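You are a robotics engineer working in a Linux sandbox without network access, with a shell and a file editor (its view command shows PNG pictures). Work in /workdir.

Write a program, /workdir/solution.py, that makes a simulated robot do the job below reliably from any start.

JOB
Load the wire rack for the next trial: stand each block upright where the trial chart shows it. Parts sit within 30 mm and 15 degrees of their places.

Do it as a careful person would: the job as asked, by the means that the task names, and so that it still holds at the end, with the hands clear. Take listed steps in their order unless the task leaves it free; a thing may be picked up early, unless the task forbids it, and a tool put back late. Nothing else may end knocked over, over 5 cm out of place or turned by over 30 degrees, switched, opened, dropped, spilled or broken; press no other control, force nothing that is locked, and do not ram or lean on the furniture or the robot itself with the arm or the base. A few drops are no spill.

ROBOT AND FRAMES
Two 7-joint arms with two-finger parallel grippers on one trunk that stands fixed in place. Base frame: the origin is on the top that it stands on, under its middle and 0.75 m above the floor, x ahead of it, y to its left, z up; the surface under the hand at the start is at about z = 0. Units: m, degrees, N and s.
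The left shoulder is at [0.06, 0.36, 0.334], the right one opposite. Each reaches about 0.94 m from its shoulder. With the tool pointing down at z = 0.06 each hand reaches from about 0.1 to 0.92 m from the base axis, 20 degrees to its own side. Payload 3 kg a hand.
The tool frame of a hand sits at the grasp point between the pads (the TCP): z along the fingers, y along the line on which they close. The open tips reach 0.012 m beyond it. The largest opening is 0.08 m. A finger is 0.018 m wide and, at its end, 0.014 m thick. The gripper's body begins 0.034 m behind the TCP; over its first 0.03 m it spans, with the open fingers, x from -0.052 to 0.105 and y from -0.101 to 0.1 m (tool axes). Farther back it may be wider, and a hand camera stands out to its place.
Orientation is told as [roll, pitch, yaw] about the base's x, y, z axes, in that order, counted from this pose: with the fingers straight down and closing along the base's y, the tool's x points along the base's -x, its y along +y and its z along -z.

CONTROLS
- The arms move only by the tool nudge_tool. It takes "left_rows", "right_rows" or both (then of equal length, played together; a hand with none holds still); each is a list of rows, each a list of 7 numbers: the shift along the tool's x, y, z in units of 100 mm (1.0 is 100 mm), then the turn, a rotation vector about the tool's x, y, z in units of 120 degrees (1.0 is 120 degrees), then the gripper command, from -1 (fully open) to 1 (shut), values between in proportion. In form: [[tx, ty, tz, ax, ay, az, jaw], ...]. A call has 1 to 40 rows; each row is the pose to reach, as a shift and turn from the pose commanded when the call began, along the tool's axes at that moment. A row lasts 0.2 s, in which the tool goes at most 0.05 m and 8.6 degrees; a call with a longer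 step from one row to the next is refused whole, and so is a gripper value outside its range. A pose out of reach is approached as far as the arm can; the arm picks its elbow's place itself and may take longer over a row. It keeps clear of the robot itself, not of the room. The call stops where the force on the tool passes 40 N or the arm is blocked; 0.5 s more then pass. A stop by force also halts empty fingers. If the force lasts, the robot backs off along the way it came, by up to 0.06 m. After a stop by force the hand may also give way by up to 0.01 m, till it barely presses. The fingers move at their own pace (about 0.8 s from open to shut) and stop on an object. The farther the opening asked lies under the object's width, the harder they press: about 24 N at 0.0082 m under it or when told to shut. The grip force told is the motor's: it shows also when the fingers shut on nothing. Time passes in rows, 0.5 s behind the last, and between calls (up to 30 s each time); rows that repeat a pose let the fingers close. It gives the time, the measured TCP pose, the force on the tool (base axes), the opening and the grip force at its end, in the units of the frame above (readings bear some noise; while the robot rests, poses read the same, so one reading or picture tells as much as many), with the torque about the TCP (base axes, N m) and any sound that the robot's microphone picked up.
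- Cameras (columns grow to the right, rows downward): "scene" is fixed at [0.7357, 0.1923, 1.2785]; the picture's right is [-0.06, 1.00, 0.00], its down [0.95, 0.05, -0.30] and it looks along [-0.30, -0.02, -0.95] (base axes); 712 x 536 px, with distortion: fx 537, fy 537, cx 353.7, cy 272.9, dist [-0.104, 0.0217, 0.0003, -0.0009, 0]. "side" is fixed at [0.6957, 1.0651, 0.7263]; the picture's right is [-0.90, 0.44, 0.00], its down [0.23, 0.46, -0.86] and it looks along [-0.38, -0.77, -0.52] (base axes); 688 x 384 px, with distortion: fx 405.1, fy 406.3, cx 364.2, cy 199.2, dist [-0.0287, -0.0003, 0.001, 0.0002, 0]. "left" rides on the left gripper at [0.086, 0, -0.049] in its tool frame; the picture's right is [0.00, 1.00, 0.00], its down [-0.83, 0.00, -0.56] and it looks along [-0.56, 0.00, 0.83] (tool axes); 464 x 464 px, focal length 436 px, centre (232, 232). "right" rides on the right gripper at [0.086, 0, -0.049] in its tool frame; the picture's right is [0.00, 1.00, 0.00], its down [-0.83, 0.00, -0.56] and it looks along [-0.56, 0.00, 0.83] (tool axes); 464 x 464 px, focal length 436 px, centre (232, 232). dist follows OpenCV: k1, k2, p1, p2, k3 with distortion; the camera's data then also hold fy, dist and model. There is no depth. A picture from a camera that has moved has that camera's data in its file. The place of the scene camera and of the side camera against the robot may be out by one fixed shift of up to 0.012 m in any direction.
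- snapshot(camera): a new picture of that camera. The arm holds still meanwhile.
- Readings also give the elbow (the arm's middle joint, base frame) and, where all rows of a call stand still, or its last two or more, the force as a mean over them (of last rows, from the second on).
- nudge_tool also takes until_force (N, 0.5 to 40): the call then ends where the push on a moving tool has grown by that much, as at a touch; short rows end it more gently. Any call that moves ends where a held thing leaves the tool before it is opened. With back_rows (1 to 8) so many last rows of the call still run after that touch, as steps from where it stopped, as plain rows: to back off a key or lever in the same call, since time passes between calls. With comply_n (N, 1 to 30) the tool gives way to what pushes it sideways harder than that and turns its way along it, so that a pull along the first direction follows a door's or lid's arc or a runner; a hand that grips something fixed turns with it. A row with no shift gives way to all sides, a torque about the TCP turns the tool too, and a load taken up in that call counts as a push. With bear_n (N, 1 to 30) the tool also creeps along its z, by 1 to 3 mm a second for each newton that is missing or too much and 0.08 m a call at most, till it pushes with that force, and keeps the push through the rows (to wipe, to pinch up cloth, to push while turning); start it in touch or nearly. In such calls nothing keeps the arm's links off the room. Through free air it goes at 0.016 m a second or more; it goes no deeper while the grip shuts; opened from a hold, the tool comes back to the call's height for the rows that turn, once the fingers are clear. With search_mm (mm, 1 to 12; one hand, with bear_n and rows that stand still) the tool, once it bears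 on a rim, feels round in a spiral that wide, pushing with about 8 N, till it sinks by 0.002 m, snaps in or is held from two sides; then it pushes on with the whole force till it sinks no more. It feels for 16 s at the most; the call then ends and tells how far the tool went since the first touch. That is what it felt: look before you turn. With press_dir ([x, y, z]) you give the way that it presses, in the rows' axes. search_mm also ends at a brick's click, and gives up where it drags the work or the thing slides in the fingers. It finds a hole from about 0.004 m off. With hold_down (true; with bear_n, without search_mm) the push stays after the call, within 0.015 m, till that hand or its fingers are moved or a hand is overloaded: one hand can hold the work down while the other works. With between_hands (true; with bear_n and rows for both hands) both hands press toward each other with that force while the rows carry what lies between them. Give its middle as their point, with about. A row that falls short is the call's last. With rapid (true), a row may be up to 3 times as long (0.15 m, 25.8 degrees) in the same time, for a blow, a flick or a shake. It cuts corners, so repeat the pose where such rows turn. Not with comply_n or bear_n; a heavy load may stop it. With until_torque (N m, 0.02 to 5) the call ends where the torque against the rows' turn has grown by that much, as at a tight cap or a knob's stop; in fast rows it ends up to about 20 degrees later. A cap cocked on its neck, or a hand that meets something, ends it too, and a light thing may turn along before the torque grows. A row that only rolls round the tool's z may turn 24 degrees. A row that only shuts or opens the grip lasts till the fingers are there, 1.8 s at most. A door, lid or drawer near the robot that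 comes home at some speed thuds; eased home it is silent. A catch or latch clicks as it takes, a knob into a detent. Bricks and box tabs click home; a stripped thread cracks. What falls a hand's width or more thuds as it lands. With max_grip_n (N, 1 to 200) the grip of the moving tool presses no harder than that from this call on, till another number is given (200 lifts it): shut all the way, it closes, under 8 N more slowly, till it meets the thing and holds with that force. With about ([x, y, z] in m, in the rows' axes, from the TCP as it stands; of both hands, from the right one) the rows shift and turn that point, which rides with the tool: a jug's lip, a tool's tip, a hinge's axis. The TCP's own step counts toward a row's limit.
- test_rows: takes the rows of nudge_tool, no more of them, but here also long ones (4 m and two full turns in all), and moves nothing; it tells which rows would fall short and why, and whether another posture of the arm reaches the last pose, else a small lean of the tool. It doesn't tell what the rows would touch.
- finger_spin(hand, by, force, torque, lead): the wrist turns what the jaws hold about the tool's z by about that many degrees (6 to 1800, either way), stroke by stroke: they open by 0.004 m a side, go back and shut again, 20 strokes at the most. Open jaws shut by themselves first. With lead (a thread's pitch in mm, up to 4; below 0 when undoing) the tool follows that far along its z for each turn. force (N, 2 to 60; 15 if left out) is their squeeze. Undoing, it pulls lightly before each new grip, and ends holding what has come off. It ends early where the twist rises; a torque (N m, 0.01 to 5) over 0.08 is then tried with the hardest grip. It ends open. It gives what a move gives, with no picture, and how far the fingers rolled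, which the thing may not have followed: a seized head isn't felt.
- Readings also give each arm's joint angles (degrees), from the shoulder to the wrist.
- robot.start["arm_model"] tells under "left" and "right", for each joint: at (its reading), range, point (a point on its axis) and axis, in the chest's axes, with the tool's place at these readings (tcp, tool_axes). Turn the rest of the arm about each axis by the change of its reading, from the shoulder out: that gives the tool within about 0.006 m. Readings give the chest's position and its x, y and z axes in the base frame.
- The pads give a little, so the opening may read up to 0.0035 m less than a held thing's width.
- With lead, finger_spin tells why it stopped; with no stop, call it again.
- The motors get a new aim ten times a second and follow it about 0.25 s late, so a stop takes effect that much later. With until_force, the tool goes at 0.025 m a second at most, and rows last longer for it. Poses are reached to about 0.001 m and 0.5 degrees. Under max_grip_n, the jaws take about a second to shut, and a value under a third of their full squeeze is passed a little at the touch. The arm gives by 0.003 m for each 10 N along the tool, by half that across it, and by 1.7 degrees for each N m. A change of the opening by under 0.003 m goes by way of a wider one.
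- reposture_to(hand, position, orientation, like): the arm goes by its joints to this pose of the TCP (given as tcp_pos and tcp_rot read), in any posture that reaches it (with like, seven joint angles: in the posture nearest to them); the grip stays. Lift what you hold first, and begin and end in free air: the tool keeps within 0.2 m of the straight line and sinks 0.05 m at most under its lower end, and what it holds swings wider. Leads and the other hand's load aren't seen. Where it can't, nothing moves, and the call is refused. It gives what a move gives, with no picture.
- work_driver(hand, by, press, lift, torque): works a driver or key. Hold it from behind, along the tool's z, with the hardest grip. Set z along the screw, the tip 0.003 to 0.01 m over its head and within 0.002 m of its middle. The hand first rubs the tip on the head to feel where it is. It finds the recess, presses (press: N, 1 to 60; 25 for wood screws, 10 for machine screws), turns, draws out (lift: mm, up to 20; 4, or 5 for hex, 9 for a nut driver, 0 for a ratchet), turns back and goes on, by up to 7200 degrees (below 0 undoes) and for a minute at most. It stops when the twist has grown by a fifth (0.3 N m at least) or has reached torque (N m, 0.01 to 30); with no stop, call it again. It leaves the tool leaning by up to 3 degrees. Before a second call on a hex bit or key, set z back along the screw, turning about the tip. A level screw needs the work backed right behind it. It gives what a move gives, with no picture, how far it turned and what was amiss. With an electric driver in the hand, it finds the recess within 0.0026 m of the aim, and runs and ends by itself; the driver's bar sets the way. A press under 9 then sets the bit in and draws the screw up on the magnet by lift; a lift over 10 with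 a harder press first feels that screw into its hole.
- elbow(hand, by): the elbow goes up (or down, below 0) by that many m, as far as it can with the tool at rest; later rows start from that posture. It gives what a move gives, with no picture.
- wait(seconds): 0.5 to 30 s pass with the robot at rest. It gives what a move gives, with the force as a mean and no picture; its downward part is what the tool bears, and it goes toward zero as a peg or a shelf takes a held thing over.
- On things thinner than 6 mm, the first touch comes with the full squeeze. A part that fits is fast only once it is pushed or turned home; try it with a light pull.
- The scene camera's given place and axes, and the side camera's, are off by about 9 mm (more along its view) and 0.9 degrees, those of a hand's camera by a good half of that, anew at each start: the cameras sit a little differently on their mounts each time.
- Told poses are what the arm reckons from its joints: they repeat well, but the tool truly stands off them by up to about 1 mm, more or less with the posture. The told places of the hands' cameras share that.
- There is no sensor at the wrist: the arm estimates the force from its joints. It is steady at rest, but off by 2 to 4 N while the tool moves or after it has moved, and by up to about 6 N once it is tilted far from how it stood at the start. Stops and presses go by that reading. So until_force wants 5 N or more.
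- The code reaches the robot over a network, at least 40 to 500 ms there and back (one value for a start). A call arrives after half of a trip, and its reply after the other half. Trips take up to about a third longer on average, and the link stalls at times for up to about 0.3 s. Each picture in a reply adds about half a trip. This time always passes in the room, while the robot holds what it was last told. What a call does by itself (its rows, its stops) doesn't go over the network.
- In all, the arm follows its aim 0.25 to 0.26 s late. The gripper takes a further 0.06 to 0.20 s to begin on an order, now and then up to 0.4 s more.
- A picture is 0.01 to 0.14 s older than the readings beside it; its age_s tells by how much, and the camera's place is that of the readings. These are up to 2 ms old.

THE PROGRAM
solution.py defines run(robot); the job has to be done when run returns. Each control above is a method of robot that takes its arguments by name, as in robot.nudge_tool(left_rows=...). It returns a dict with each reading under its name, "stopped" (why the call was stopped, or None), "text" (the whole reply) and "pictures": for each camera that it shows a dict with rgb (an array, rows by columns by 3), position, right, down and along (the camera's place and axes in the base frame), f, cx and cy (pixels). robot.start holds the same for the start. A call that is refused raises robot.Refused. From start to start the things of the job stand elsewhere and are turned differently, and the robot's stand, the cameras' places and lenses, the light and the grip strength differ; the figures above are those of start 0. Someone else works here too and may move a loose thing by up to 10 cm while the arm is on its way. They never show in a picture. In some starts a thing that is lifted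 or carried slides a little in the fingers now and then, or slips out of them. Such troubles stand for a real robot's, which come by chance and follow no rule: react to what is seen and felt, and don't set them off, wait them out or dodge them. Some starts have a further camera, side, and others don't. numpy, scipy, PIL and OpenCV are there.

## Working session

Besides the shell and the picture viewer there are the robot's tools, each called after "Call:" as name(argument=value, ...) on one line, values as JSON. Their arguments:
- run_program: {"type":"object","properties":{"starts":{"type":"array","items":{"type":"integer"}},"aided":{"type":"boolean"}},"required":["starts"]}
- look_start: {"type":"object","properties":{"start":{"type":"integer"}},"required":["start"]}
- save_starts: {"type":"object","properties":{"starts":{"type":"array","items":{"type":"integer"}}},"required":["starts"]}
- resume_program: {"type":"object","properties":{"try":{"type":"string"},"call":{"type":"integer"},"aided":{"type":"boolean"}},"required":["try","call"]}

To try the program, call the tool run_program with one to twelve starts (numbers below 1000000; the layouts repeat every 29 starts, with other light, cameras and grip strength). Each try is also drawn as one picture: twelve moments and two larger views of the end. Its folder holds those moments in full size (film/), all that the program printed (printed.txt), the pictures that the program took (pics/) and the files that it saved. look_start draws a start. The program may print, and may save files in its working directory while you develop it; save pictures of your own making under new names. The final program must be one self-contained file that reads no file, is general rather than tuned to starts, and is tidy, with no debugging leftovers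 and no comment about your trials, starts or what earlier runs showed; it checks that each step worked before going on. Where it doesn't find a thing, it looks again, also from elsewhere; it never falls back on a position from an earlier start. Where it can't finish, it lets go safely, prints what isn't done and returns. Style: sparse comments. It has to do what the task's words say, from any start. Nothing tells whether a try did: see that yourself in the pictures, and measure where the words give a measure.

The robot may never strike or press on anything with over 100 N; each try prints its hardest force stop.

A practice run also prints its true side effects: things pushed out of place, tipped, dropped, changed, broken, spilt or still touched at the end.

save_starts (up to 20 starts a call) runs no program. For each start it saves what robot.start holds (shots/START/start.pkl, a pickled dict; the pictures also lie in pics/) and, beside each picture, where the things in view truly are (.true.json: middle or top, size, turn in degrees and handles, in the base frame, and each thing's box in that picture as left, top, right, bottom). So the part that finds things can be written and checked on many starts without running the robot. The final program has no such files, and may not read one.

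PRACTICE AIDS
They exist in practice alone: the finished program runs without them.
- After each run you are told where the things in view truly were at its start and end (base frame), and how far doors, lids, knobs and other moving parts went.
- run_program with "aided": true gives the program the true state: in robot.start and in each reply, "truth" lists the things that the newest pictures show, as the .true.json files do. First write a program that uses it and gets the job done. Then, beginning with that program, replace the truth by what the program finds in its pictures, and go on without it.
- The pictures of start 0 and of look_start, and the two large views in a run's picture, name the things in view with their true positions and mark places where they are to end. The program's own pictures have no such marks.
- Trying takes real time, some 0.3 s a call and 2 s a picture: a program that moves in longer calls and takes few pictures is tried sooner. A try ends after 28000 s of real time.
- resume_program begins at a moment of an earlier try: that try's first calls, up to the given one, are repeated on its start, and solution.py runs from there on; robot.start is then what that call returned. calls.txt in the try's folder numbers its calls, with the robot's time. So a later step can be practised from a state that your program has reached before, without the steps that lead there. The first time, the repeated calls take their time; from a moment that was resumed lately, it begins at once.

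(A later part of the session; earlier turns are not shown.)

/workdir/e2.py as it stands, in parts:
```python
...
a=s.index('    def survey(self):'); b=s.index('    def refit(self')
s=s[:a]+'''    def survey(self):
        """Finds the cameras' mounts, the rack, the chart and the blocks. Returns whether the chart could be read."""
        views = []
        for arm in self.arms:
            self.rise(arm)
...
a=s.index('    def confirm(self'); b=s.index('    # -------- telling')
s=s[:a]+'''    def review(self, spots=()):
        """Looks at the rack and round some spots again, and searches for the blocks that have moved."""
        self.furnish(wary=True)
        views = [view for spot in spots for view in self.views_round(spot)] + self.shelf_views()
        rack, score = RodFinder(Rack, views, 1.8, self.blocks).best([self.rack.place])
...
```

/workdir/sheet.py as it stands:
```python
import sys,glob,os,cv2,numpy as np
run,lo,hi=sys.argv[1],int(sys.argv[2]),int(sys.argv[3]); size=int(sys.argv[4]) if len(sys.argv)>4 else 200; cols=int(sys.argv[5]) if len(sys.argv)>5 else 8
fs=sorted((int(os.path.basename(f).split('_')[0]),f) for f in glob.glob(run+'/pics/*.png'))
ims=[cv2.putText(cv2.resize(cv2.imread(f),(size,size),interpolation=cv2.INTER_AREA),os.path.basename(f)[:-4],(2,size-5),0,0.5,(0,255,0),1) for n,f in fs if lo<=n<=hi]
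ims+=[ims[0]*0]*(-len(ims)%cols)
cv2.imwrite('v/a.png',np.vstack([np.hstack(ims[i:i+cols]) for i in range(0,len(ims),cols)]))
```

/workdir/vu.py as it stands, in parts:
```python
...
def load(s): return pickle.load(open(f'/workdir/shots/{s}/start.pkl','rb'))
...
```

View /workdir/v/e1.png

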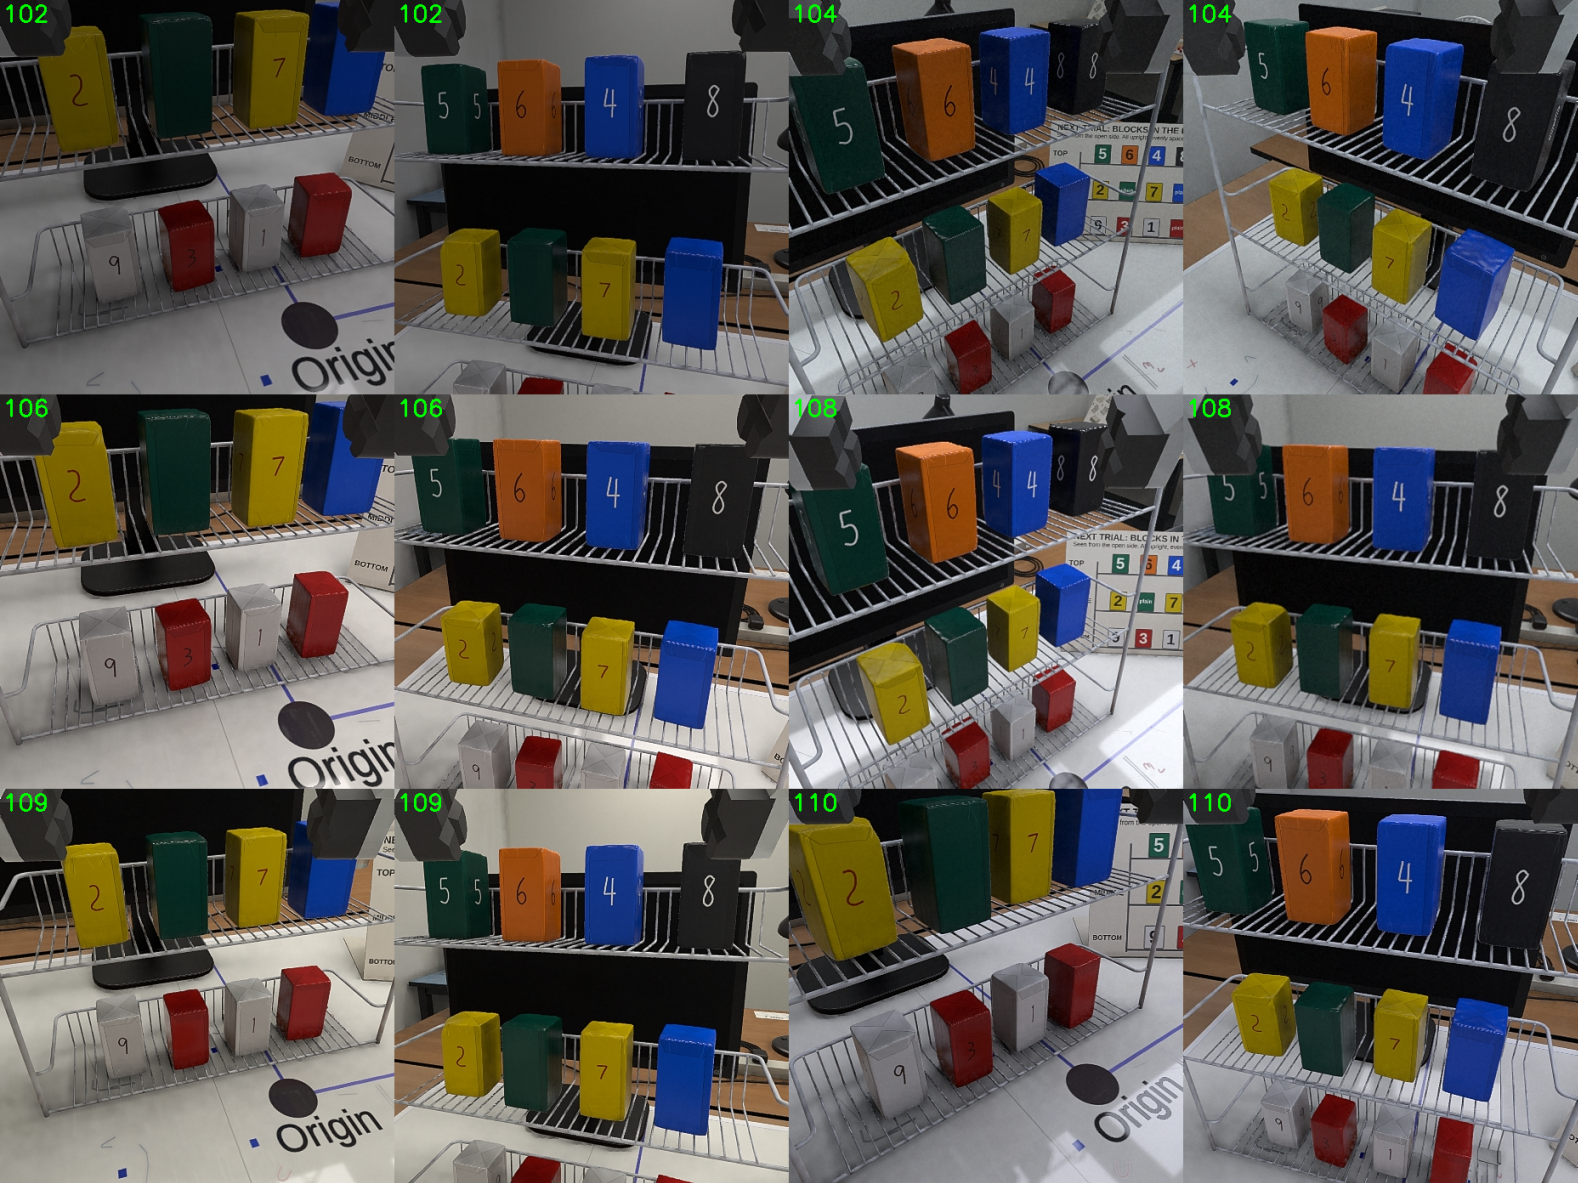

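View /workdir/v/e2.png

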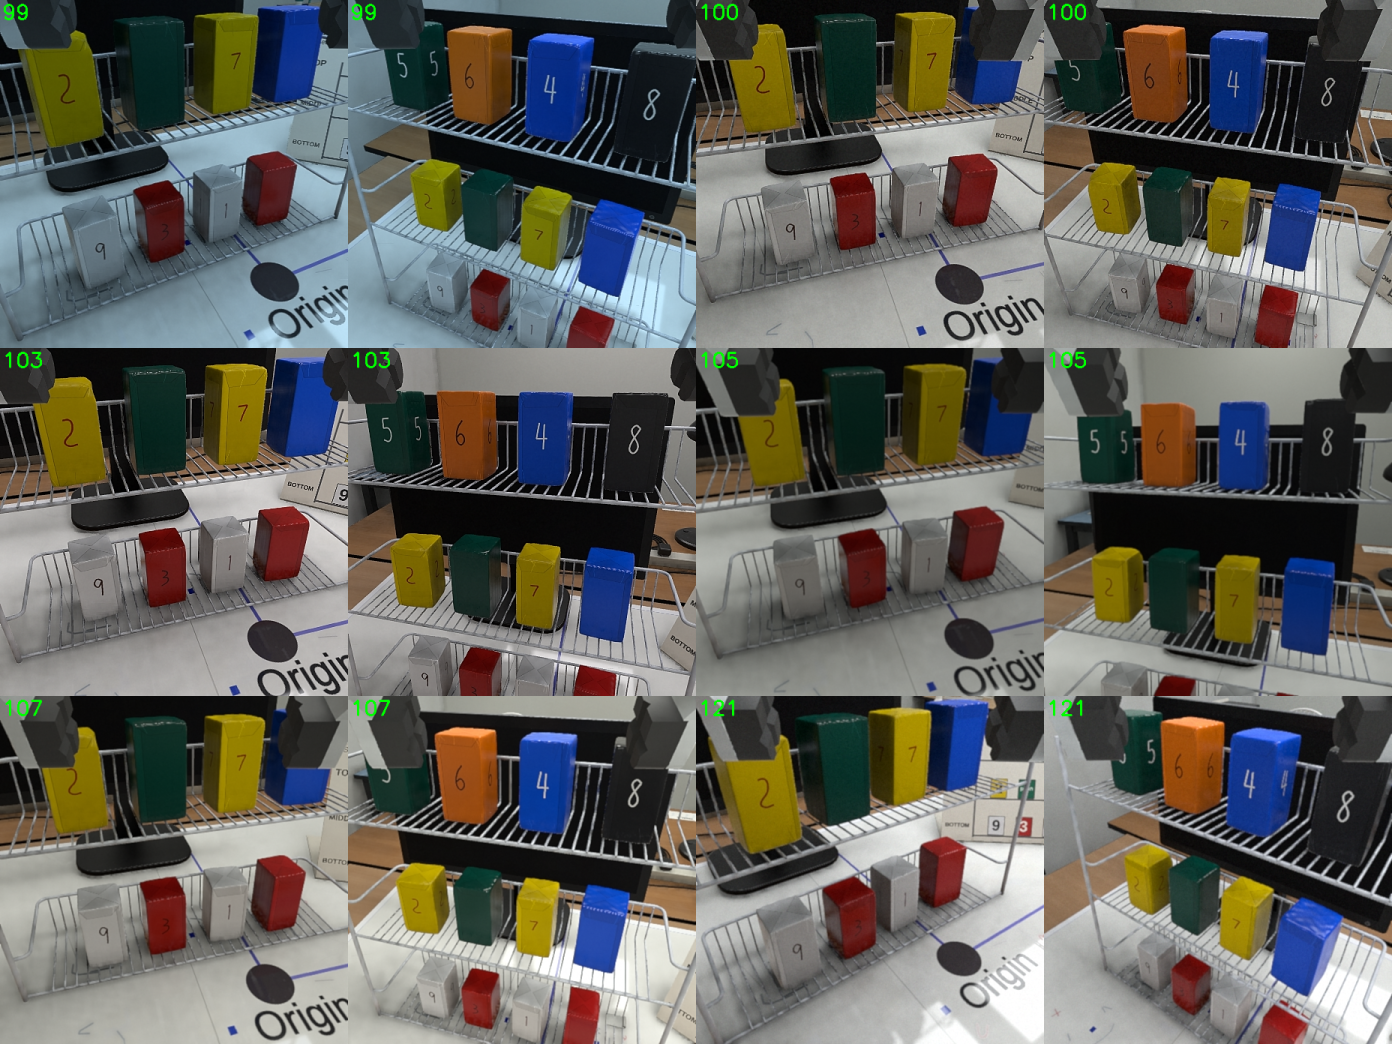

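Call:
run_program(starts=[111,112,113,114,115,130,5016,20417,73311,150222,481903,902664])

```text
start 111: the program ran to its end; ended at 1523 s after 508 calls; force stops 0; side effects: none; picture: runs/022_start111/film.png
truly, at the start (base frame, m): block middle [0.35, 0.009, 0.052], turned 22.0 degrees; block middle [0.314, 0.596, 0.052], turned 157.0 degrees; block middle [0.165, -0.029, 0.052], turned -79.0 degrees; block middle [0.503, 0.541, 0.052], turned -65.0 degrees; block middle [0.315, -0.082, 0.05], turned -92.0 degrees; block middle [0.379, 0.498, 0.054], turned -124.0 degrees; block middle [0.383, 0.332, 0.053], turned 117.0 degrees; block middle [0.503, 0.314, 0.266], turned -121.0 degrees; block middle [0.175, 0.054, 0.052], turned -176.0 degrees; block middle [0.218, 0.62, 0.05], turned 31.0 degrees; block middle [0.165, 0.268, 0.051], turned 160.0 degrees; block middle [0.317, 0.114, 0.052], turned 56.0 degrees; wire basket rack middle [0.523, 0.201, 0.24], turned 1.0 degrees; trial chart middle [0.59, -0.3, 0.124], turned -129.0 degrees; table monitor screen middle [0.762, 0.257, 0.329], turned to 0.1 degrees (shut -12.0, open 4.0)
truly, at the end (base frame, m): block middle [0.534, 0.352, 0.469], turned 1.0 degrees; block middle [0.534, 0.252, 0.469], turned 1.0 degrees; block middle [0.536, 0.152, 0.469], turned 0.0 degrees; block middle [0.537, 0.05, 0.469], turned 1.0 degrees; block middle [0.519, 0.342, 0.261], turned 6.0 degrees; block middle [0.514, 0.248, 0.265], turned -180.0 degrees; block middle [0.516, 0.154, 0.264], turned 91.0 degrees; block middle [0.523, 0.059, 0.265], turned 176.0 degrees; block middle [0.503, 0.342, 0.058], turned 95.0 degrees; block middle [0.507, 0.248, 0.056], turned -89.0 degrees;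 block middle [0.506, 0.154, 0.057], turned 1.0 degrees; block middle [0.51, 0.06, 0.058], turned -4.0 degrees
truly, parts that move: table monitor screen turns from -12 (shut) to 4 (open) degrees: 0.1 at the start, 0.1 to 0.1 on the way, 0.1 at the end; depth camera head turns from -27 (shut) to 10 (open) degrees: 0.3 at the start, 0.3 to 0.3 on the way, 0.3 at the end; back monitor screen turns from -12 (shut) to 4 (open) degrees: 0 at the start, 0 to 0 on the way, 0 at the end; table monitor power key slides from 0 (shut) to 2 (open) mm: -0 at the start, -0 to -0 on the way, -0 at the end
The block for place 4 of the middle shelf: it has slid in the fingers
The block for place 2 of the middle shelf: it is not seen where it should be
The block for place 1 of the bottom shelf: it is not seen where it should be
All blocks stand where the chart shows them.

start 112: the simulator could not run this start; take another

start 113: the simulator could not run this start; take another

start 114: the program ran to its end; ended at 2853 s after 1069 calls; force stops 0; side effects: none; picture: runs/022_start114/film.png
truly, at the start (base frame, m): block middle [0.298, -0.099, 0.052], turned -7.0 degrees; block middle [0.213, 0.376, 0.052], turned -91.0 degrees; block middle [0.288, -0.371, 0.052], turned -105.0 degrees; block middle [0.547, 0.383, 0.052], turned -178.0 degrees; block middle [0.139, -0.198, 0.05], turned 169.0 degrees; block middle [0.194, 0.254, 0.054], turned 153.0 degrees; block middle [0.403, 0.364, 0.053], turned 39.0 degrees; block middle [0.519, 0.2, 0.265], turned 8.0 degrees; block middle [0.24, -0.254, 0.052], turned 31.0 degrees; block middle [0.373, 0.221, 0.05], turned 112.0 degrees; block middle [0.16, -0.059, 0.051], turned 98.0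 degrees; block middle [0.283, 0.103, 0.052], turned 17.0 degrees; wire basket rack middle [0.523, 0.051, 0.24], turned 1.0 degrees; table monitor screen middle [0.762, 0.107, 0.329], turned to 0.1 degrees (shut -12.0, open 4.0); table monitor power key middle [0.735, -0.139, 0.169], slid to -0.0 (shut 0.0, open 0.002); depth camera head middle [0.359, 0.806, 0.536], turned to 0.3 degrees (shut -27.0, open 10.0)
truly, at the end (base frame, m): block middle [0.532, 0.203, 0.469], turned 91.0 degrees; block middle [0.536, 0.102, 0.469], turned 90.0 degrees; block middle [0.534, 0.002, 0.469], turned -90.0 degrees; block middle [0.539, -0.097, 0.469], turned 91.0 degrees; block middle [0.521, 0.193, 0.261], turned -84.0 degrees; block middle [0.521, 0.1, 0.264], turned -180.0 degrees; block middle [0.517, 0.006, 0.264], turned 91.0 degrees; block middle [0.523, -0.088, 0.265], turned -4.0 degrees; block middle [0.506, 0.193, 0.058], turned 96.0 degrees; block middle [0.508, 0.099, 0.056], turned 91.0 degrees; block middle [0.508, 0.006, 0.057], turned -89.0 degrees; block middle [0.509, -0.089, 0.058], turned -4.0 degrees; depth camera head middle [0.359, 0.806, 0.536], turned to 0.3 degrees (shut -27.0, open 10.0)
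truly, parts that move: table monitor screen turns from -12 (shut) to 4 (open) degrees: 0.1 at the start, 0.1 to 0.1 on the way, 0.1 at the end; table monitor power key slides from 0 (shut) to 2 (open) mm: -0 at the start, -0 to -0 on the way, -0 at the end; depth camera head turns from -27 (shut) to 10 (open) degrees: 0.3 at the start, 0.3 to 0.3 on the way, 0.3 at the end; back monitor screen turns from -12 (shut) to 4 (open) degrees: 0 at the start, 0 to 0 on the way, 0 at the end
The block for place 1 of the top shelf: stopped in row 12 (left hand): the held thing left the tool; the commanded pose is now the measured one
The block for place 4 of the top shelf: stopped in row 7 (left hand): the held thing left the tool; the commanded pose is now the measured one
The block for place 4 of the top shelf: stopped in row 13 (right hand): the held thing left the tool; the commanded pose is now the measured one
The block for place 4 of the top shelf: it has slid in the fingers
The block for place 4 of the bottom shelf: it has left the hand
The block for place 3 of the bottom shelf: it is not seen where it should be
The block for place 1 of the middle shelf: it is not seen where it should be
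The block for place 2 of the middle shelf: it has left the hand
The block for place 2 of the middle shelf: stopped in row 7 (right hand): the held thing left the tool; the commanded pose is now the measured one
All blocks stand where the chart shows them.

start 115: the program ran to its end; ended at 11851 s after 4264 calls; force stops 0; side effects: none; picture: runs/022_start115/film.png
truly, at the start (base frame, m): block middle [0.292, -0.314, 0.052], turned -82.0 degrees; block middle [0.271, 0.275, 0.052], turned 31.0 degrees; block middle [0.325, -0.168, 0.052], turned -172.0 degrees; block middle [0.468, 0.483, 0.052], turned 84.0 degrees; block middle [0.169, -0.063, 0.05], turned 43.0 degrees; block middle [0.15, 0.452, 0.054], turned -62.0 degrees; block middle [0.244, 0.401, 0.053], turned -143.0 degrees; block middle [0.519, 0.25, 0.265], turned 8.0 degrees; block middle [0.144, -0.215, 0.052], turned 70.0 degrees; block middle [0.348, 0.556, 0.05], turned -97.0 degrees; block middle [0.383, -0.004, 0.051], turned 56.0 degrees; block middle [0.394, 0.213, 0.052], turned 78.0 degrees; depth camera head middle [0.359, 0.856, 0.536], turned to 0.3 degrees (shut -27.0, open 10.0); depth camera middle [0.359, 0.864, 0.475], turned -1.0 degrees; trial chart middle [0.572, -0.435, 0.124], turned -125.0 degrees; back monitor screen middle [0.316, 0.873, 0.307], turned to 0.0 degrees (shut -12.0, open 4.0)
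truly, at the end (base frame, m): block middle [0.534, 0.25, 0.469], turned 1.0 degrees; block middle [0.536, 0.152, 0.469], turned 0.0 degrees; block middle [0.536, 0.053, 0.469], turned 91.0 degrees; block middle [0.71, 0.185, 0.042], turned -142.0 degrees; block middle [0.52, 0.242, 0.261], turned -174.0 degrees; block middle [0.522, 0.147, 0.264], turned 91.0 degrees; block middle [0.522, 0.052, 0.263], turned 1.0 degrees; block middle [0.523, -0.042, 0.265], turned -4.0 degrees; block middle [0.507, 0.241, 0.058], turned 6.0 degrees; block middle [0.508, 0.148, 0.056], turned 1.0 degrees; block middle [0.508, 0.053, 0.057], turned -89.0 degrees; block middle [0.511, -0.041, 0.058], turned -5.0 degrees; depth camera head middle [0.359, 0.856, 0.536], turned to 0.3 degrees (shut -27.0, open 10.0); depth camera middle [0.359, 0.864, 0.475], turned -1.0 degrees
truly, parts that move: depth camera head turns from -27 (shut) to 10 (open) degrees: 0.3 at the start, 0.3 to 0.3 on the way, 0.3 at the end; back monitor screen turns from -12 (shut) to 4 (open) degrees: 0 at the start, 0 to 0 on the way, 0 at the end; table monitor screen turns from -12 (shut) to 4 (open) degrees: 0.1 at the start, 0.1 to 0.1 on the way, 0.1 at the end; back monitor power key slides from 0 (shut) to 2 (open) mm: -0 at the start, -0 to -0 on the way, -0 at the end; table monitor power key slides from 0 (shut) to 2 (open) mm: -0 at the start, -0 to -0 on the way, -0 at the end
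The block for place 4 of the top shelf: stopped in row 15 (left hand): the held thing left the tool; the commanded pose is now the measured one
The block for place 3 of the top shelf: it has left the hand
The block for place 3 of the middle shelf: it is not seen where it should be
The block for place 3 of the bottom shelf: it has left the hand
The block for place 3 of the bottom shelf: it is not seen where it should be
The block for place 3 of the bottom shelf: it has slid in the fingers
The block for place 3 of the bottom shelf: it is not seen where it should be
The block for place 3 of the bottom shelf: it is not seen where it should be
The block for place 1 of the middle shelf: it has left the hand
The block for place 2 of the middle shelf: the arm fell short
The block for place 1 of the middle shelf: no way found
The block for place 1 of the middle shelf: it has left the hand
The block for place 1 of the middle shelf: it has left the hand
The block for place 1 of the middle shelf: it is not seen where it should be
The block for place 1 of the middle shelf: stopped in row 10 (left hand): the held thing left the tool; the commanded pose is now the measured one
Not done: place 4 of the top shelf is not filled as the chart shows

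start 130: the simulator could not run this start; take another

start 5016: the simulator could not run this start; take another

start 20417: the simulator could not run this start; take another

start 73311: the simulator could not run this start; take another

start 150222: the simulator could not run this start; take another

start 481903: the simulator could not run this start; take another

start 902664: the simulator could not run this start; take another
```

```bash
cd /workdir; ls -la --time-style=full-iso runs | tail -16; free -m; df -h /workdir /tmp | cat; ls runs/022_start115/pics | wc -l; ls -la --time-style=full-iso runs/022_start112 runs/020_start92 2>&1 | head -20; ps aux --sort=-rss | head -5 | cut -c1-200
```

```text
drwxr-xr-x  4 agent agent 4096 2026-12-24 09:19:13.613913879 +0000 021_start109
drwxr-xr-x  4 agent agent 4096 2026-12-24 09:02:57.749957704 +0000 021_start110
drwxr-xr-x  4 agent agent 4096 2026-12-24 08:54:23.637980793 +0000 021_start121
drwxr-xr-x  4 agent agent 4096 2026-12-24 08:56:01.517976397 +0000 021_start99
drwxr-xr-x  4 agent agent 4096 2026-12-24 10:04:06.129792962 +0000 022_start111
drwxr-xr-x  4 agent agent 4096 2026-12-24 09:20:55.353909310 +0000 022_start112
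drwxr-xr-x  4 agent agent 4096 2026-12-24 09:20:58.657909162 +0000 022_start113
drwxr-xr-x  4 agent agent 4096 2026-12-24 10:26:48.853731763 +0000 022_start114
drwxr-xr-x  4 agent agent 4096 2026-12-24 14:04:07.541146210 +0000 022_start115
drwxr-xr-x  4 agent agent 4096 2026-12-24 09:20:34.985910225 +0000 022_start130
drwxr-xr-x  4 agent agent 4096 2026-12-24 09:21:18.201908284 +0000 022_start150222
drwxr-xr-x  4 agent agent 4096 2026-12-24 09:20:55.665909296 +0000 022_start20417
drwxr-xr-x  4 agent agent 4096 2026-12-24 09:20:34.409910251 +0000 022_start481903
drwxr-xr-x  4 agent agent 4096 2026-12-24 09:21:21.585908132 +0000 022_start5016
drwxr-xr-x  4 agent agent 4096 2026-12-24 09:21:18.001908293 +0000 022_start73311
drwxr-xr-x  4 agent agent 4096 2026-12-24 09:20:56.669909251 +0000 022_start902664
               total        used        free      shared  buff/cache   available
Mem:            3984         328        3704          13         151        3655
Swap:              0           0           0
Filesystem      Size  Used Avail Use% Mounted on
/dev/vda        252G  7.1G   75G   9% /
/dev/vda        252G  7.1G   75G   9% /
2652
ls: cannot access 'runs/020_start92': No such file or directory
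runs/022_start112:
total 124
drwxr-xr-x  4 agent agent   4096 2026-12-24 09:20:55.353909310 +0000 .
drwxr-xr-x 98 agent agent   4096 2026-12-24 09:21:20.665908174 +0000 ..
drwxr-xr-x  2 agent agent   4096 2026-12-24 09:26:56.253893103 +0000 .link
drwxr-xr-x  2 agent agent   4096 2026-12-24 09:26:56.247261808 +0000 pics
-rw-r--r--  1 agent agent      0 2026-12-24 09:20:55.306253388 +0000 printed.txt
-rw-r--r--  1 agent agent 108659 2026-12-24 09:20:54.704058133 +0000 solution.py
USER       PID %CPU %MEM    VSZ   RSS TTY      STAT START   TIME COMMAND
root         1  0.4  0.3  66572 14352 ?        S<Ll Dec23   5:57 /process_api --firecracker-init --addr 0.0.0.0:2024 --max-ws-buffer-size 32768 --block-local-connections --log-vsock-port 5002 --contro
agent    16106  0.0  0.1   7112  4228 ?        R    14:05   0:00 ps aux --sort=-rss
agent    16107  0.0  0.0   7696  3308 ?        S    14:05   0:00 head -5
```

View /workdir/runs/022_start115/film.png

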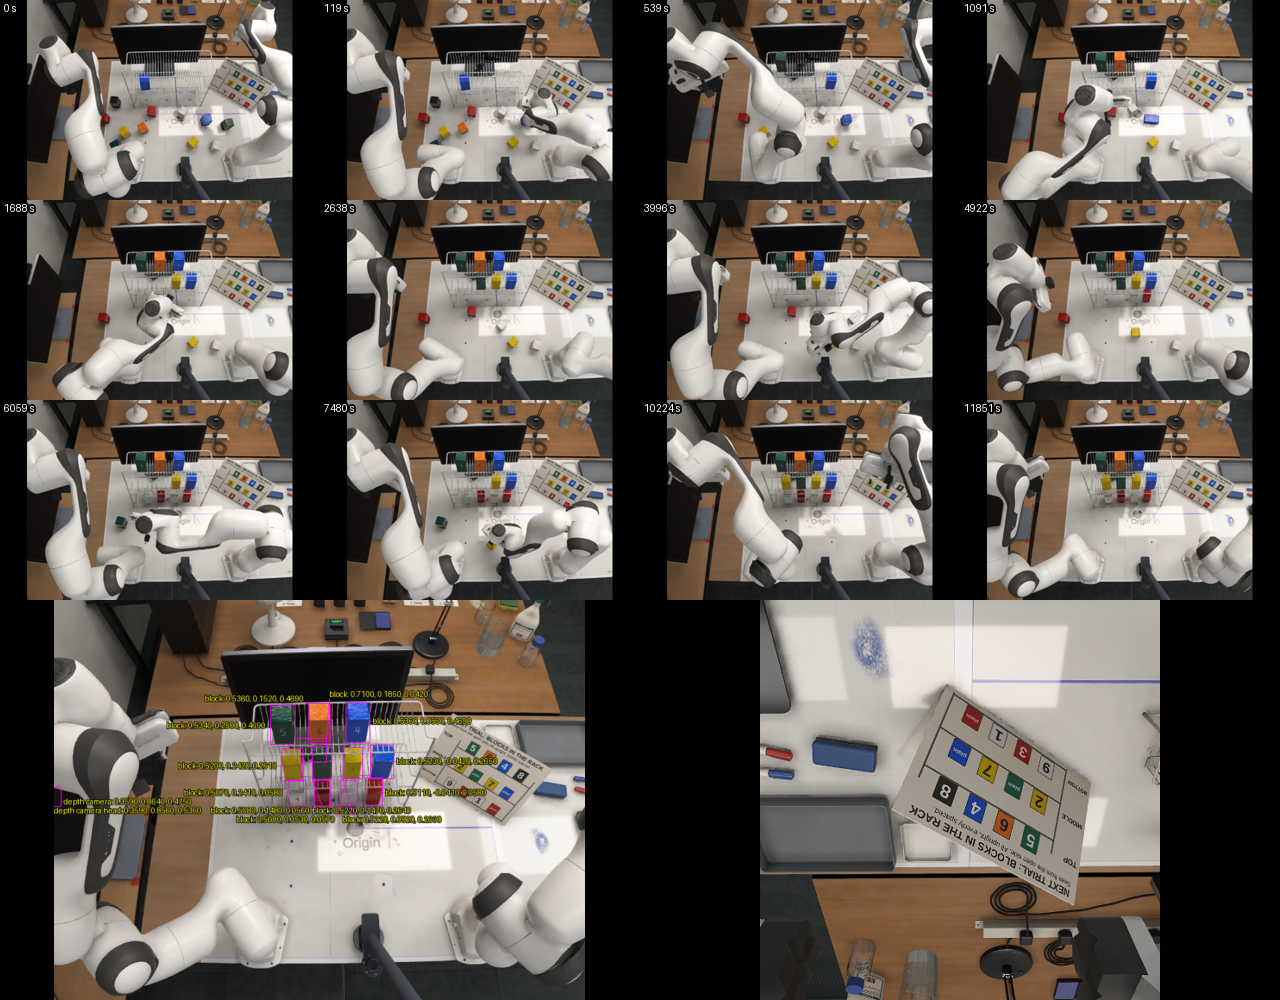

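```bash
cd /workdir; ls runs/022_start112/pics | head -20 | tr '\n' ' '; echo; grep -n "astray\|open_table" src/*.py; sed -n '/def astray/,/^$/p' src/e_plan.py; cat sim.py | head -70; python sheet.py runs/022_start115 130 215 170 9; ls runs/022_start115/film
```

```text
000_left.json 000_left.png 000_right.json 000_right.png 000_scene.json 000_scene.png 000_side.json 000_side.png 006_left.json 006_left.png 009_left.json 009_left.png 011_left.json 011_left.png 013_left.json 013_left.png 020_left.json 020_left.png 026_left.json 026_left.png 
src/e_plan.py:13:        self.open_table = base and base.open_table
src/e_plan.py:55:    def astray(self, p):
src/e_plan.py:57:        return 0 * p if self.load is None else p - np.clip(p, *self.room.open_table)
src/e_plan.py:230:        risk = 8 * np.maximum(0.24 - p[:, 2], 0) + norm(mover.astray(p) * (25, 15, 3))
src/e_plan.py:279:        q = arm.step(q, p + steered * (0.04 * UP - np.clip(mover.astray(p), -0.05, 0.05)), R)
src/g_bench.py:56:            self.solid.open_table = self.rack.centre * (0, 1, 0) + [(0.22, -0.33, 0), (0.41, 0.42, 0.35)]
src/h_job.py:233:        for shift in sorted(shifts, key=lambda s: norm(block.centre + s - np.mean(room.open_table, 0)) + 1.2 * norm(s)):
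src/h_job.py:247:        Blocks that have fallen or are astray in the rack come first."""
    def astray(self, p):
        """How far a load is from the space over the open table, where a fall does least harm."""
        return 0 * p if self.load is None else p - np.clip(p, *self.room.open_table)

# kinematic stand-in for the robot, to check the planner alone
from rec import *
class Sim:
    class Refused(Exception): pass
    def __init__(s,start):
        s.start=load(start); s.arms={h:Arm(h,s.start) for h in SIDES}; s.q={h:s.arms[h].posture(s.start[h+'_joint angles']) for h in SIDES}; s.gap={h:0.08 for h in SIDES}; s.t=0
        s.start={**s.start,**s.reply()}
    def reply(s):
        r={'stopped':None,'time_s':s.t}
        for h,A in s.arms.items():
            p,R=A.tool(s.q[h]); r[h+'_tcp_pos']=p; r[h+'_tcp_rot']=Rotation.from_matrix(R@TOOL_DOWN).as_euler('xyz',degrees=True)
            r[h+'_joint angles']=(np.degrees(s.q[h])-[0,0,0,0,0,180,0])*A.signs; r[h+'_finger_gap']=s.gap[h]; r[h+'_force']=[0,0,0]
        return r
    def nudge_tool(s,**k):
        h='left' if 'left_rows' in k else 'right'; rows=np.array(k[h+'_rows']); A=s.arms[h]; p,R=A.tool(s.q[h]); q=s.q[h][None]
        assert len(rows)<=40 and norm(np.diff(np.vstack([np.zeros(3),rows[:,:3]]),axis=0)).max()<=0.5
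        if k.get('until_force')==6: rows=rows[:len(rows)//2]
        for r in rows:
            p1,R1=p+R@r[:3]/10,R@from_rotvec(np.radians(r[3:6]*120)); p0,R0=A.tool(q[0]); w=to_rotvec(R1@R0.T)
            for t in (0.5,1,1): q=A.step(q,p0+(p1-p0)*t,from_rotvec(w*t)@R0)
        s.q[h]=q[0]; s.gap[h]=max(0.04*(1-rows[-1,6]),0.052); s.t+=1+0.2*len(rows); return {**s.reply(),'stopped':'touch' if k.get('until_force')==6 else None}
    def elbow(s,hand,by):
        A=s.arms[hand]; q=s.q[hand][None]; p,R=A.tool(q); z=A.elbow_height(q)+by
        for _ in range(200):
            h=A.elbow_height(q)
            if (z-h)*np.sign(by)<0.005: break
            rise=(A.elbow_height(q[:,None]+1e-3*np.eye(7))-h[:,None])/1e-3
            q=A.step(q+0.02*unit(A.step(q,p,R,unit(rise)*np.sign(by))-A.step(q,p,R)),p,R)
        s.q[hand]=q[0]; s.t+=2; return s.reply()
Y0=[.201,.101,.051,.001,.201,.301,.001,.001,.101,.001,.201,.401,.101,.051,.401,.201,.001,None,.201,.001,.001,.151,.101,.001,.201,.101,None,.051,None]
def all_truth(s):
    best=[]
    for f in glob.glob(f'/workdir/shots/{s}/pics/*.true.json'):
        T=[t for t in json.load(open(f))['things'] if t['name']=='block']
        if len(T)>len(best): best=T
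    return best
class Dry(Job):
    def survey(s):
        T=all_truth(s.n); y=Y0[s.n] or round(T[7]['centre'][1]-0.149,3)
        for a in s.arms: s.rise(a)
        for a in s.arms[::-1]: s.park(a)
        s.rack=Rack(0.523,y,0.7)
        for i,t in enumerate(T):
            lv=TABLE if t['centre'][2]<0.1 else s.rack.shelves[1]; x,yy,_=lv.local(t['centre'])
            b=Block(lv.world((x,yy,BLOCK_HALF[2])),lv.axes@turn('z',t['yaw']),lv); b.slot=i; s.blocks.append(b)
            if i not in(5,7,11):
                near=np.argsort([-b.turned('z',90*k).axes[0,0] for k in range(4)])[:2]
                b.numbered=[k!=2 if 2 in near else k in near for k in range(4)]
        s.chart=Chart(0.57,y-0.502,-123); s.furnish(); s.out=[]
        s.body.view=lambda arm:None
        return True
    def check(s,*a): pass
    def review(s,*a): s.out.append('R')
    def slide(s,g,f,sh,up): s.out.append(f'S{g.mover.arm.name[0]}{sh[:2].round(2)}'); super().slide(g,f,sh,up)
    def carry_out(s,p,d,*a):
        s.out.append(f"{p.block.slot}{p.arm.name[0]}{angle_between(p.load.axes[:,2],-UP):.0f}{'' if d.place.level is not TABLE else '*'}{'!'*int(p.price>=1)}"); super().carry_out(p,d,*a)
if __name__=='__main__':
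    import dev; dev.refine=lambda *a,**k:None
    for n in map(int,sys.argv[1:]):
        t=time.time(); r=Sim(n); j=Dry(r); j.n=n
        try: j.work()
        except Exception as e: print('EXC',traceback.format_exc()[-300:])
        print(n,round(j.rack.centre[1],2),sum(j.in_place(b) for b in j.blocks),len(j.blocks),f'cpu {time.time()-t:.0f} t {r.t:.0f}',' '.join(j.out),[b.slot for b in j.blocks if b.slot not in(5,7,11) and b.axes[0,0]<-0.7],flush=True)
00_0s.png
01_119s.png
02_539s.png
03_1091s.png
04_1688s.png
05_2638s.png
06_3996s.png
07_4922s.png
08_6059s.png
09_7480s.png
10_10224s.png
11_11851s.png
```

View /workdir/v/a.png

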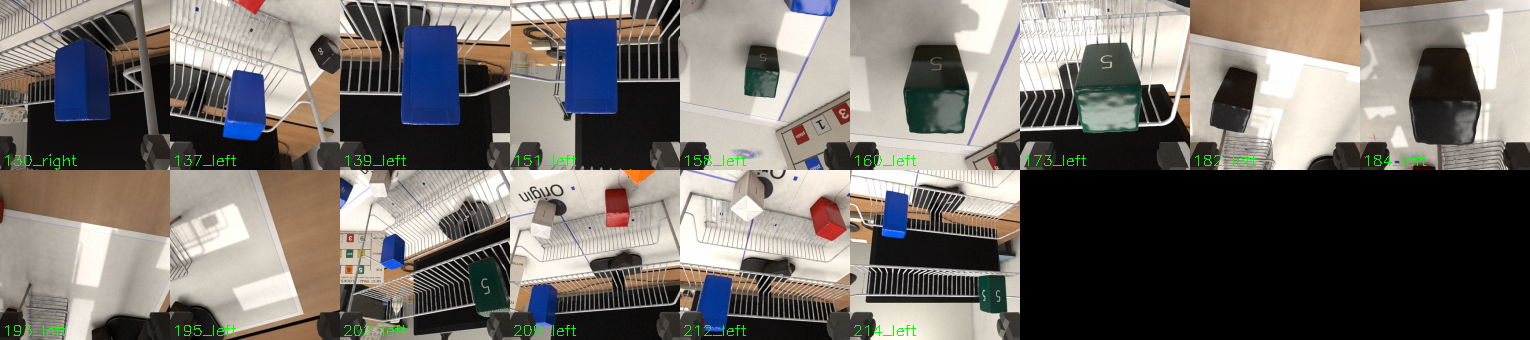

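```bash
cd /workdir; sed -n 181,196p runs/022_start115/calls.txt | tr '\n' ';'; echo; python - <<'EOF'
import json,numpy as np
for n in (182,184,193,195):
    j=json.load(open(f'/workdir/runs/022_start115/pics/{n}_left.json')); p=np.array(j['position']); a=np.array(j['along'])
    print(n,p.round(3),a.round(2),(p+a*(0.05-p[2])/a[2]).round(3))
EOF
sed -n 60,135p src/e_plan.py; sed -n 215,240p src/e_plan.py
```

```text
181 437.9 s nudge_tool;182 438.2 s snapshot;183 440.5 s nudge_tool;184 440.9 s snapshot;185 443.6 s nudge_tool;186 444.0 s snapshot;187 446.9 s nudge_tool;188 447.8 s snapshot;189 451.8 s nudge_tool;190 453.4 s elbow;191 455.4 s nudge_tool;192 455.7 s snapshot;193 461.4 s nudge_tool;194 463.4 s nudge_tool;195 466.3 s nudge_tool;196 468.0 s elbow;
182 [0.498 0.661 0.27 ] [ 0.13 -0.55 -0.83] [0.531 0.516 0.05 ]
184 [0.478 0.579 0.193] [-0.05 -0.56 -0.83] [0.469 0.482 0.05 ]
193 [0.559 0.652 0.395] [ 0.08 -0.42 -0.9 ] [0.588 0.493 0.05 ]
195 [0.437 0.549 0.395] [ 0.4  -0.15 -0.91] [0.588 0.494 0.05 ]
        """The least ease of the links on tool paths whose gaps round the hand are known, and the last postures."""
        track, jumps = self.arm.follow(q, P, R)
        return np.where(jumps.any(1), 0, self.ease(track, False).min(1)), track[:, -1]


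def strain(ease):
    return 4 / np.maximum(ease, 0.1) ** 2


class Goal:
    """Tool paths that lead from free air to where the work is, and the postures from which they succeed."""

    def __init__(self, mover, P, R, costs=None, most=700):
        """P and R run from the work outward."""
        self.mover, self.P, self.R = mover, P, R
        self.costs = np.zeros(len(P)) if costs is None else costs
        shared = P.shape[1] > 1
        first = mover.arm.postures(P[0, 0], R[0, 0]) if shared and len(P) else None
        found = [first if shared else mover.arm.postures(p[0], r[0], 24) for p, r in zip(P, R)]
        q = np.vstack(found + [np.zeros((0, 7))])
        which = np.repeat(np.arange(len(P)), [len(f) for f in found])
        keep = RANDOM.permutation(np.flatnonzero(mover.ease(q, False) >= 1))[:most]
        q, which = q[keep], which[keep]
        ease, q = mover.ease_along(q, P[which], R[which])
        ease = np.where(mover.ease(q) >= FREE_EASE + 0.1, ease, 0)
        good = ease >= 1.05
        self.q, self.which = q[good], which[good]
        self.onward, self.tree = None, None
        self.effort = self.price(self.q, self.which, ease[good])

    def price(self, q, which, ease):
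        low_elbow = 3 * np.maximum(0.5 - self.mover.arm.elbow_height(q), 0)
        return strain(ease) + self.costs[which] + low_elbow + 10 / max(len(self.q), 1) + self.way_on(q)

    def way_on(self, q):
        if self.onward is None:
            return 0
        return (1.5 * cdist(q, self.onward.q) + self.onward.effort).min(1)

    def lead_to(self, goal):
        """Prefers the postures that are close to those of the next goal."""
        self.onward = goal
        self.effort = self.effort + self.way_on(self.q)

    def __bool__(self):
        return len(self.q) > 0


# The least and most that a hand has gone at three points of its way from a block:
# back, aside, up, share of the lean taken back, swing
UPWARD = np.array([[(0, 0, 0.045, 0, 0), (-0.01, -0.01, 0.085, 0, -8), (-0.03, -0.05, 0.13, 0, -25)],
                   [(0.004, 0, 0.05, 0.15, 0), (0.04, 0.01, 0.12, 0.7, 8), (0.1, 0.05, 0.19, 1.1, 25)]])
BACKWARD = np.array([[(0.06, 0, 0.016, 0, 0), (0.10, -0.07, 0.02, 0, -15), (0.11, -0.14, 0.03, 0.1, -35)],
                     [(0.07, 0, 0.03, 0.35, 0), (0.15, 0.07, 0.08, 0.9, 15), (0.19, 0.14, 0.17, 1.1, 35)]])


def ways_out(p, R, up, shelter, count):
    """Random tool paths away from a grip pose. The share `shelter` of them first go backward, as from under a shelf."""
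    side = unit(R[:, 1] - (R[:, 1] @ up) * up)
    back = np.cross(up, side)
    lean = np.degrees(np.arctan2(-R[:, 2] @ back, -R[:, 2] @ up))
    if lean < -10:
        side, back, lean = -side, -back, -lean
    low, high = np.where(RANDOM.random((count, 1, 1)) < shelter, BACKWARD[:, None], UPWARD[:, None])
    shares = np.clip(RANDOM.random((count, 1, 5)) + RANDOM.normal(0, 0.15, (count, 3, 5)), 0, 1)
    keys = np.concatenate([np.tile([[0] * 5, [0, 0, 0.014, 0, 0]], (count, 1, 1)), low + shares * (high - low)], 1)
    knots, steps = [0, 1, 6, 11, 16], np.arange(17)
    keys = np.array([np.interp(steps, knots, row) for row in np.eye(5)]).T @ keys
    swing, untilt = np.radians(keys[..., 4:]), np.radians(keys[..., 3:4] * lean)
    return p + keys[..., :3] @ np.array([back, side, up]), from_rotvec(swing * up) @ from_rotvec(untilt * side) @ R


def hand_room(mover, P, R, block, opening):
    """For paths from a block outward, the room round the hand, empty and loaded, in units of what is needed."""
    needed = np.interp(np.arange(P.shape[1]), [0, 3, 12], [0.004, 0.005, 0.014])
    boxes = [b for b in mover.room.boxes if b.distance(block.centre) < 0.45]
    """Leads the tool the way of straight joint moves toward some postures, as far as it can go."""
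    arm, starts = mover.arm, np.array([n.q for n in parents])
    P, R = arm.tool(starts[:, None] + np.linspace(0, 1, 9)[:, None] * (targets - starts)[:, None])
    turns = norm(to_rotvec(inverse(R[:, :-1]) @ R[:, 1:])).max(1)
    counts = np.ceil(np.max([norm(np.diff(P, axis=1)).max(1) * 8 / 0.04, turns * 8 / 0.125,
                             abs(targets - starts).max(1) / 0.13], 0) + 1e-6).astype(int)
    tracks = np.repeat(starts[:, None], counts.max() + 1, 1)
    prices, done, live = np.zeros(tracks.shape[:2]), np.zeros(len(starts), int), np.arange(len(starts))
    at, at_first = P[:, 0], mover.ease(starts)
    for t in range(1, counts.max() + 1):
        p, R = arm.tool(starts[live] + (t / counts[live])[:, None] * (targets - starts)[live])
        before = tracks[live, t - 1]
        q = arm.step(arm.step(before, p, R), p, R)
        ease = mover.ease(q)
        tilt = 0 if mover.load is None else 1 - R[:, 2] @ mover.load.axes[:, 2]
        risk = 8 * np.maximum(0.24 - p[:, 2], 0) + norm(mover.astray(p) * (25, 15, 3))
        prices[live, t] = (norm(q - before) + 3 * norm(p - at[live])) * (0.6 + strain(ease) + tilt + risk)
        fine = (ease >= np.minimum(FREE_EASE, at_first[live] + 0.1 * (t - 2))) & (abs(q - before).max(1) < 0.22)
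        live = live[fine]
        at[live], tracks[live, t], done[live] = p[fine], q[fine], t
        live = live[counts[live] > t]
        if not len(live):
            break
    whole = done == counts
    return [Node(track[n], parent, track[:n + 1], parent.cost + 0.3 + price[:n + 1].sum(), aim=aim if ok else None)
            for parent, track, price, n, ok, aim in zip(parents, tracks, prices, done - 2 * ~whole, whole, aims)
```

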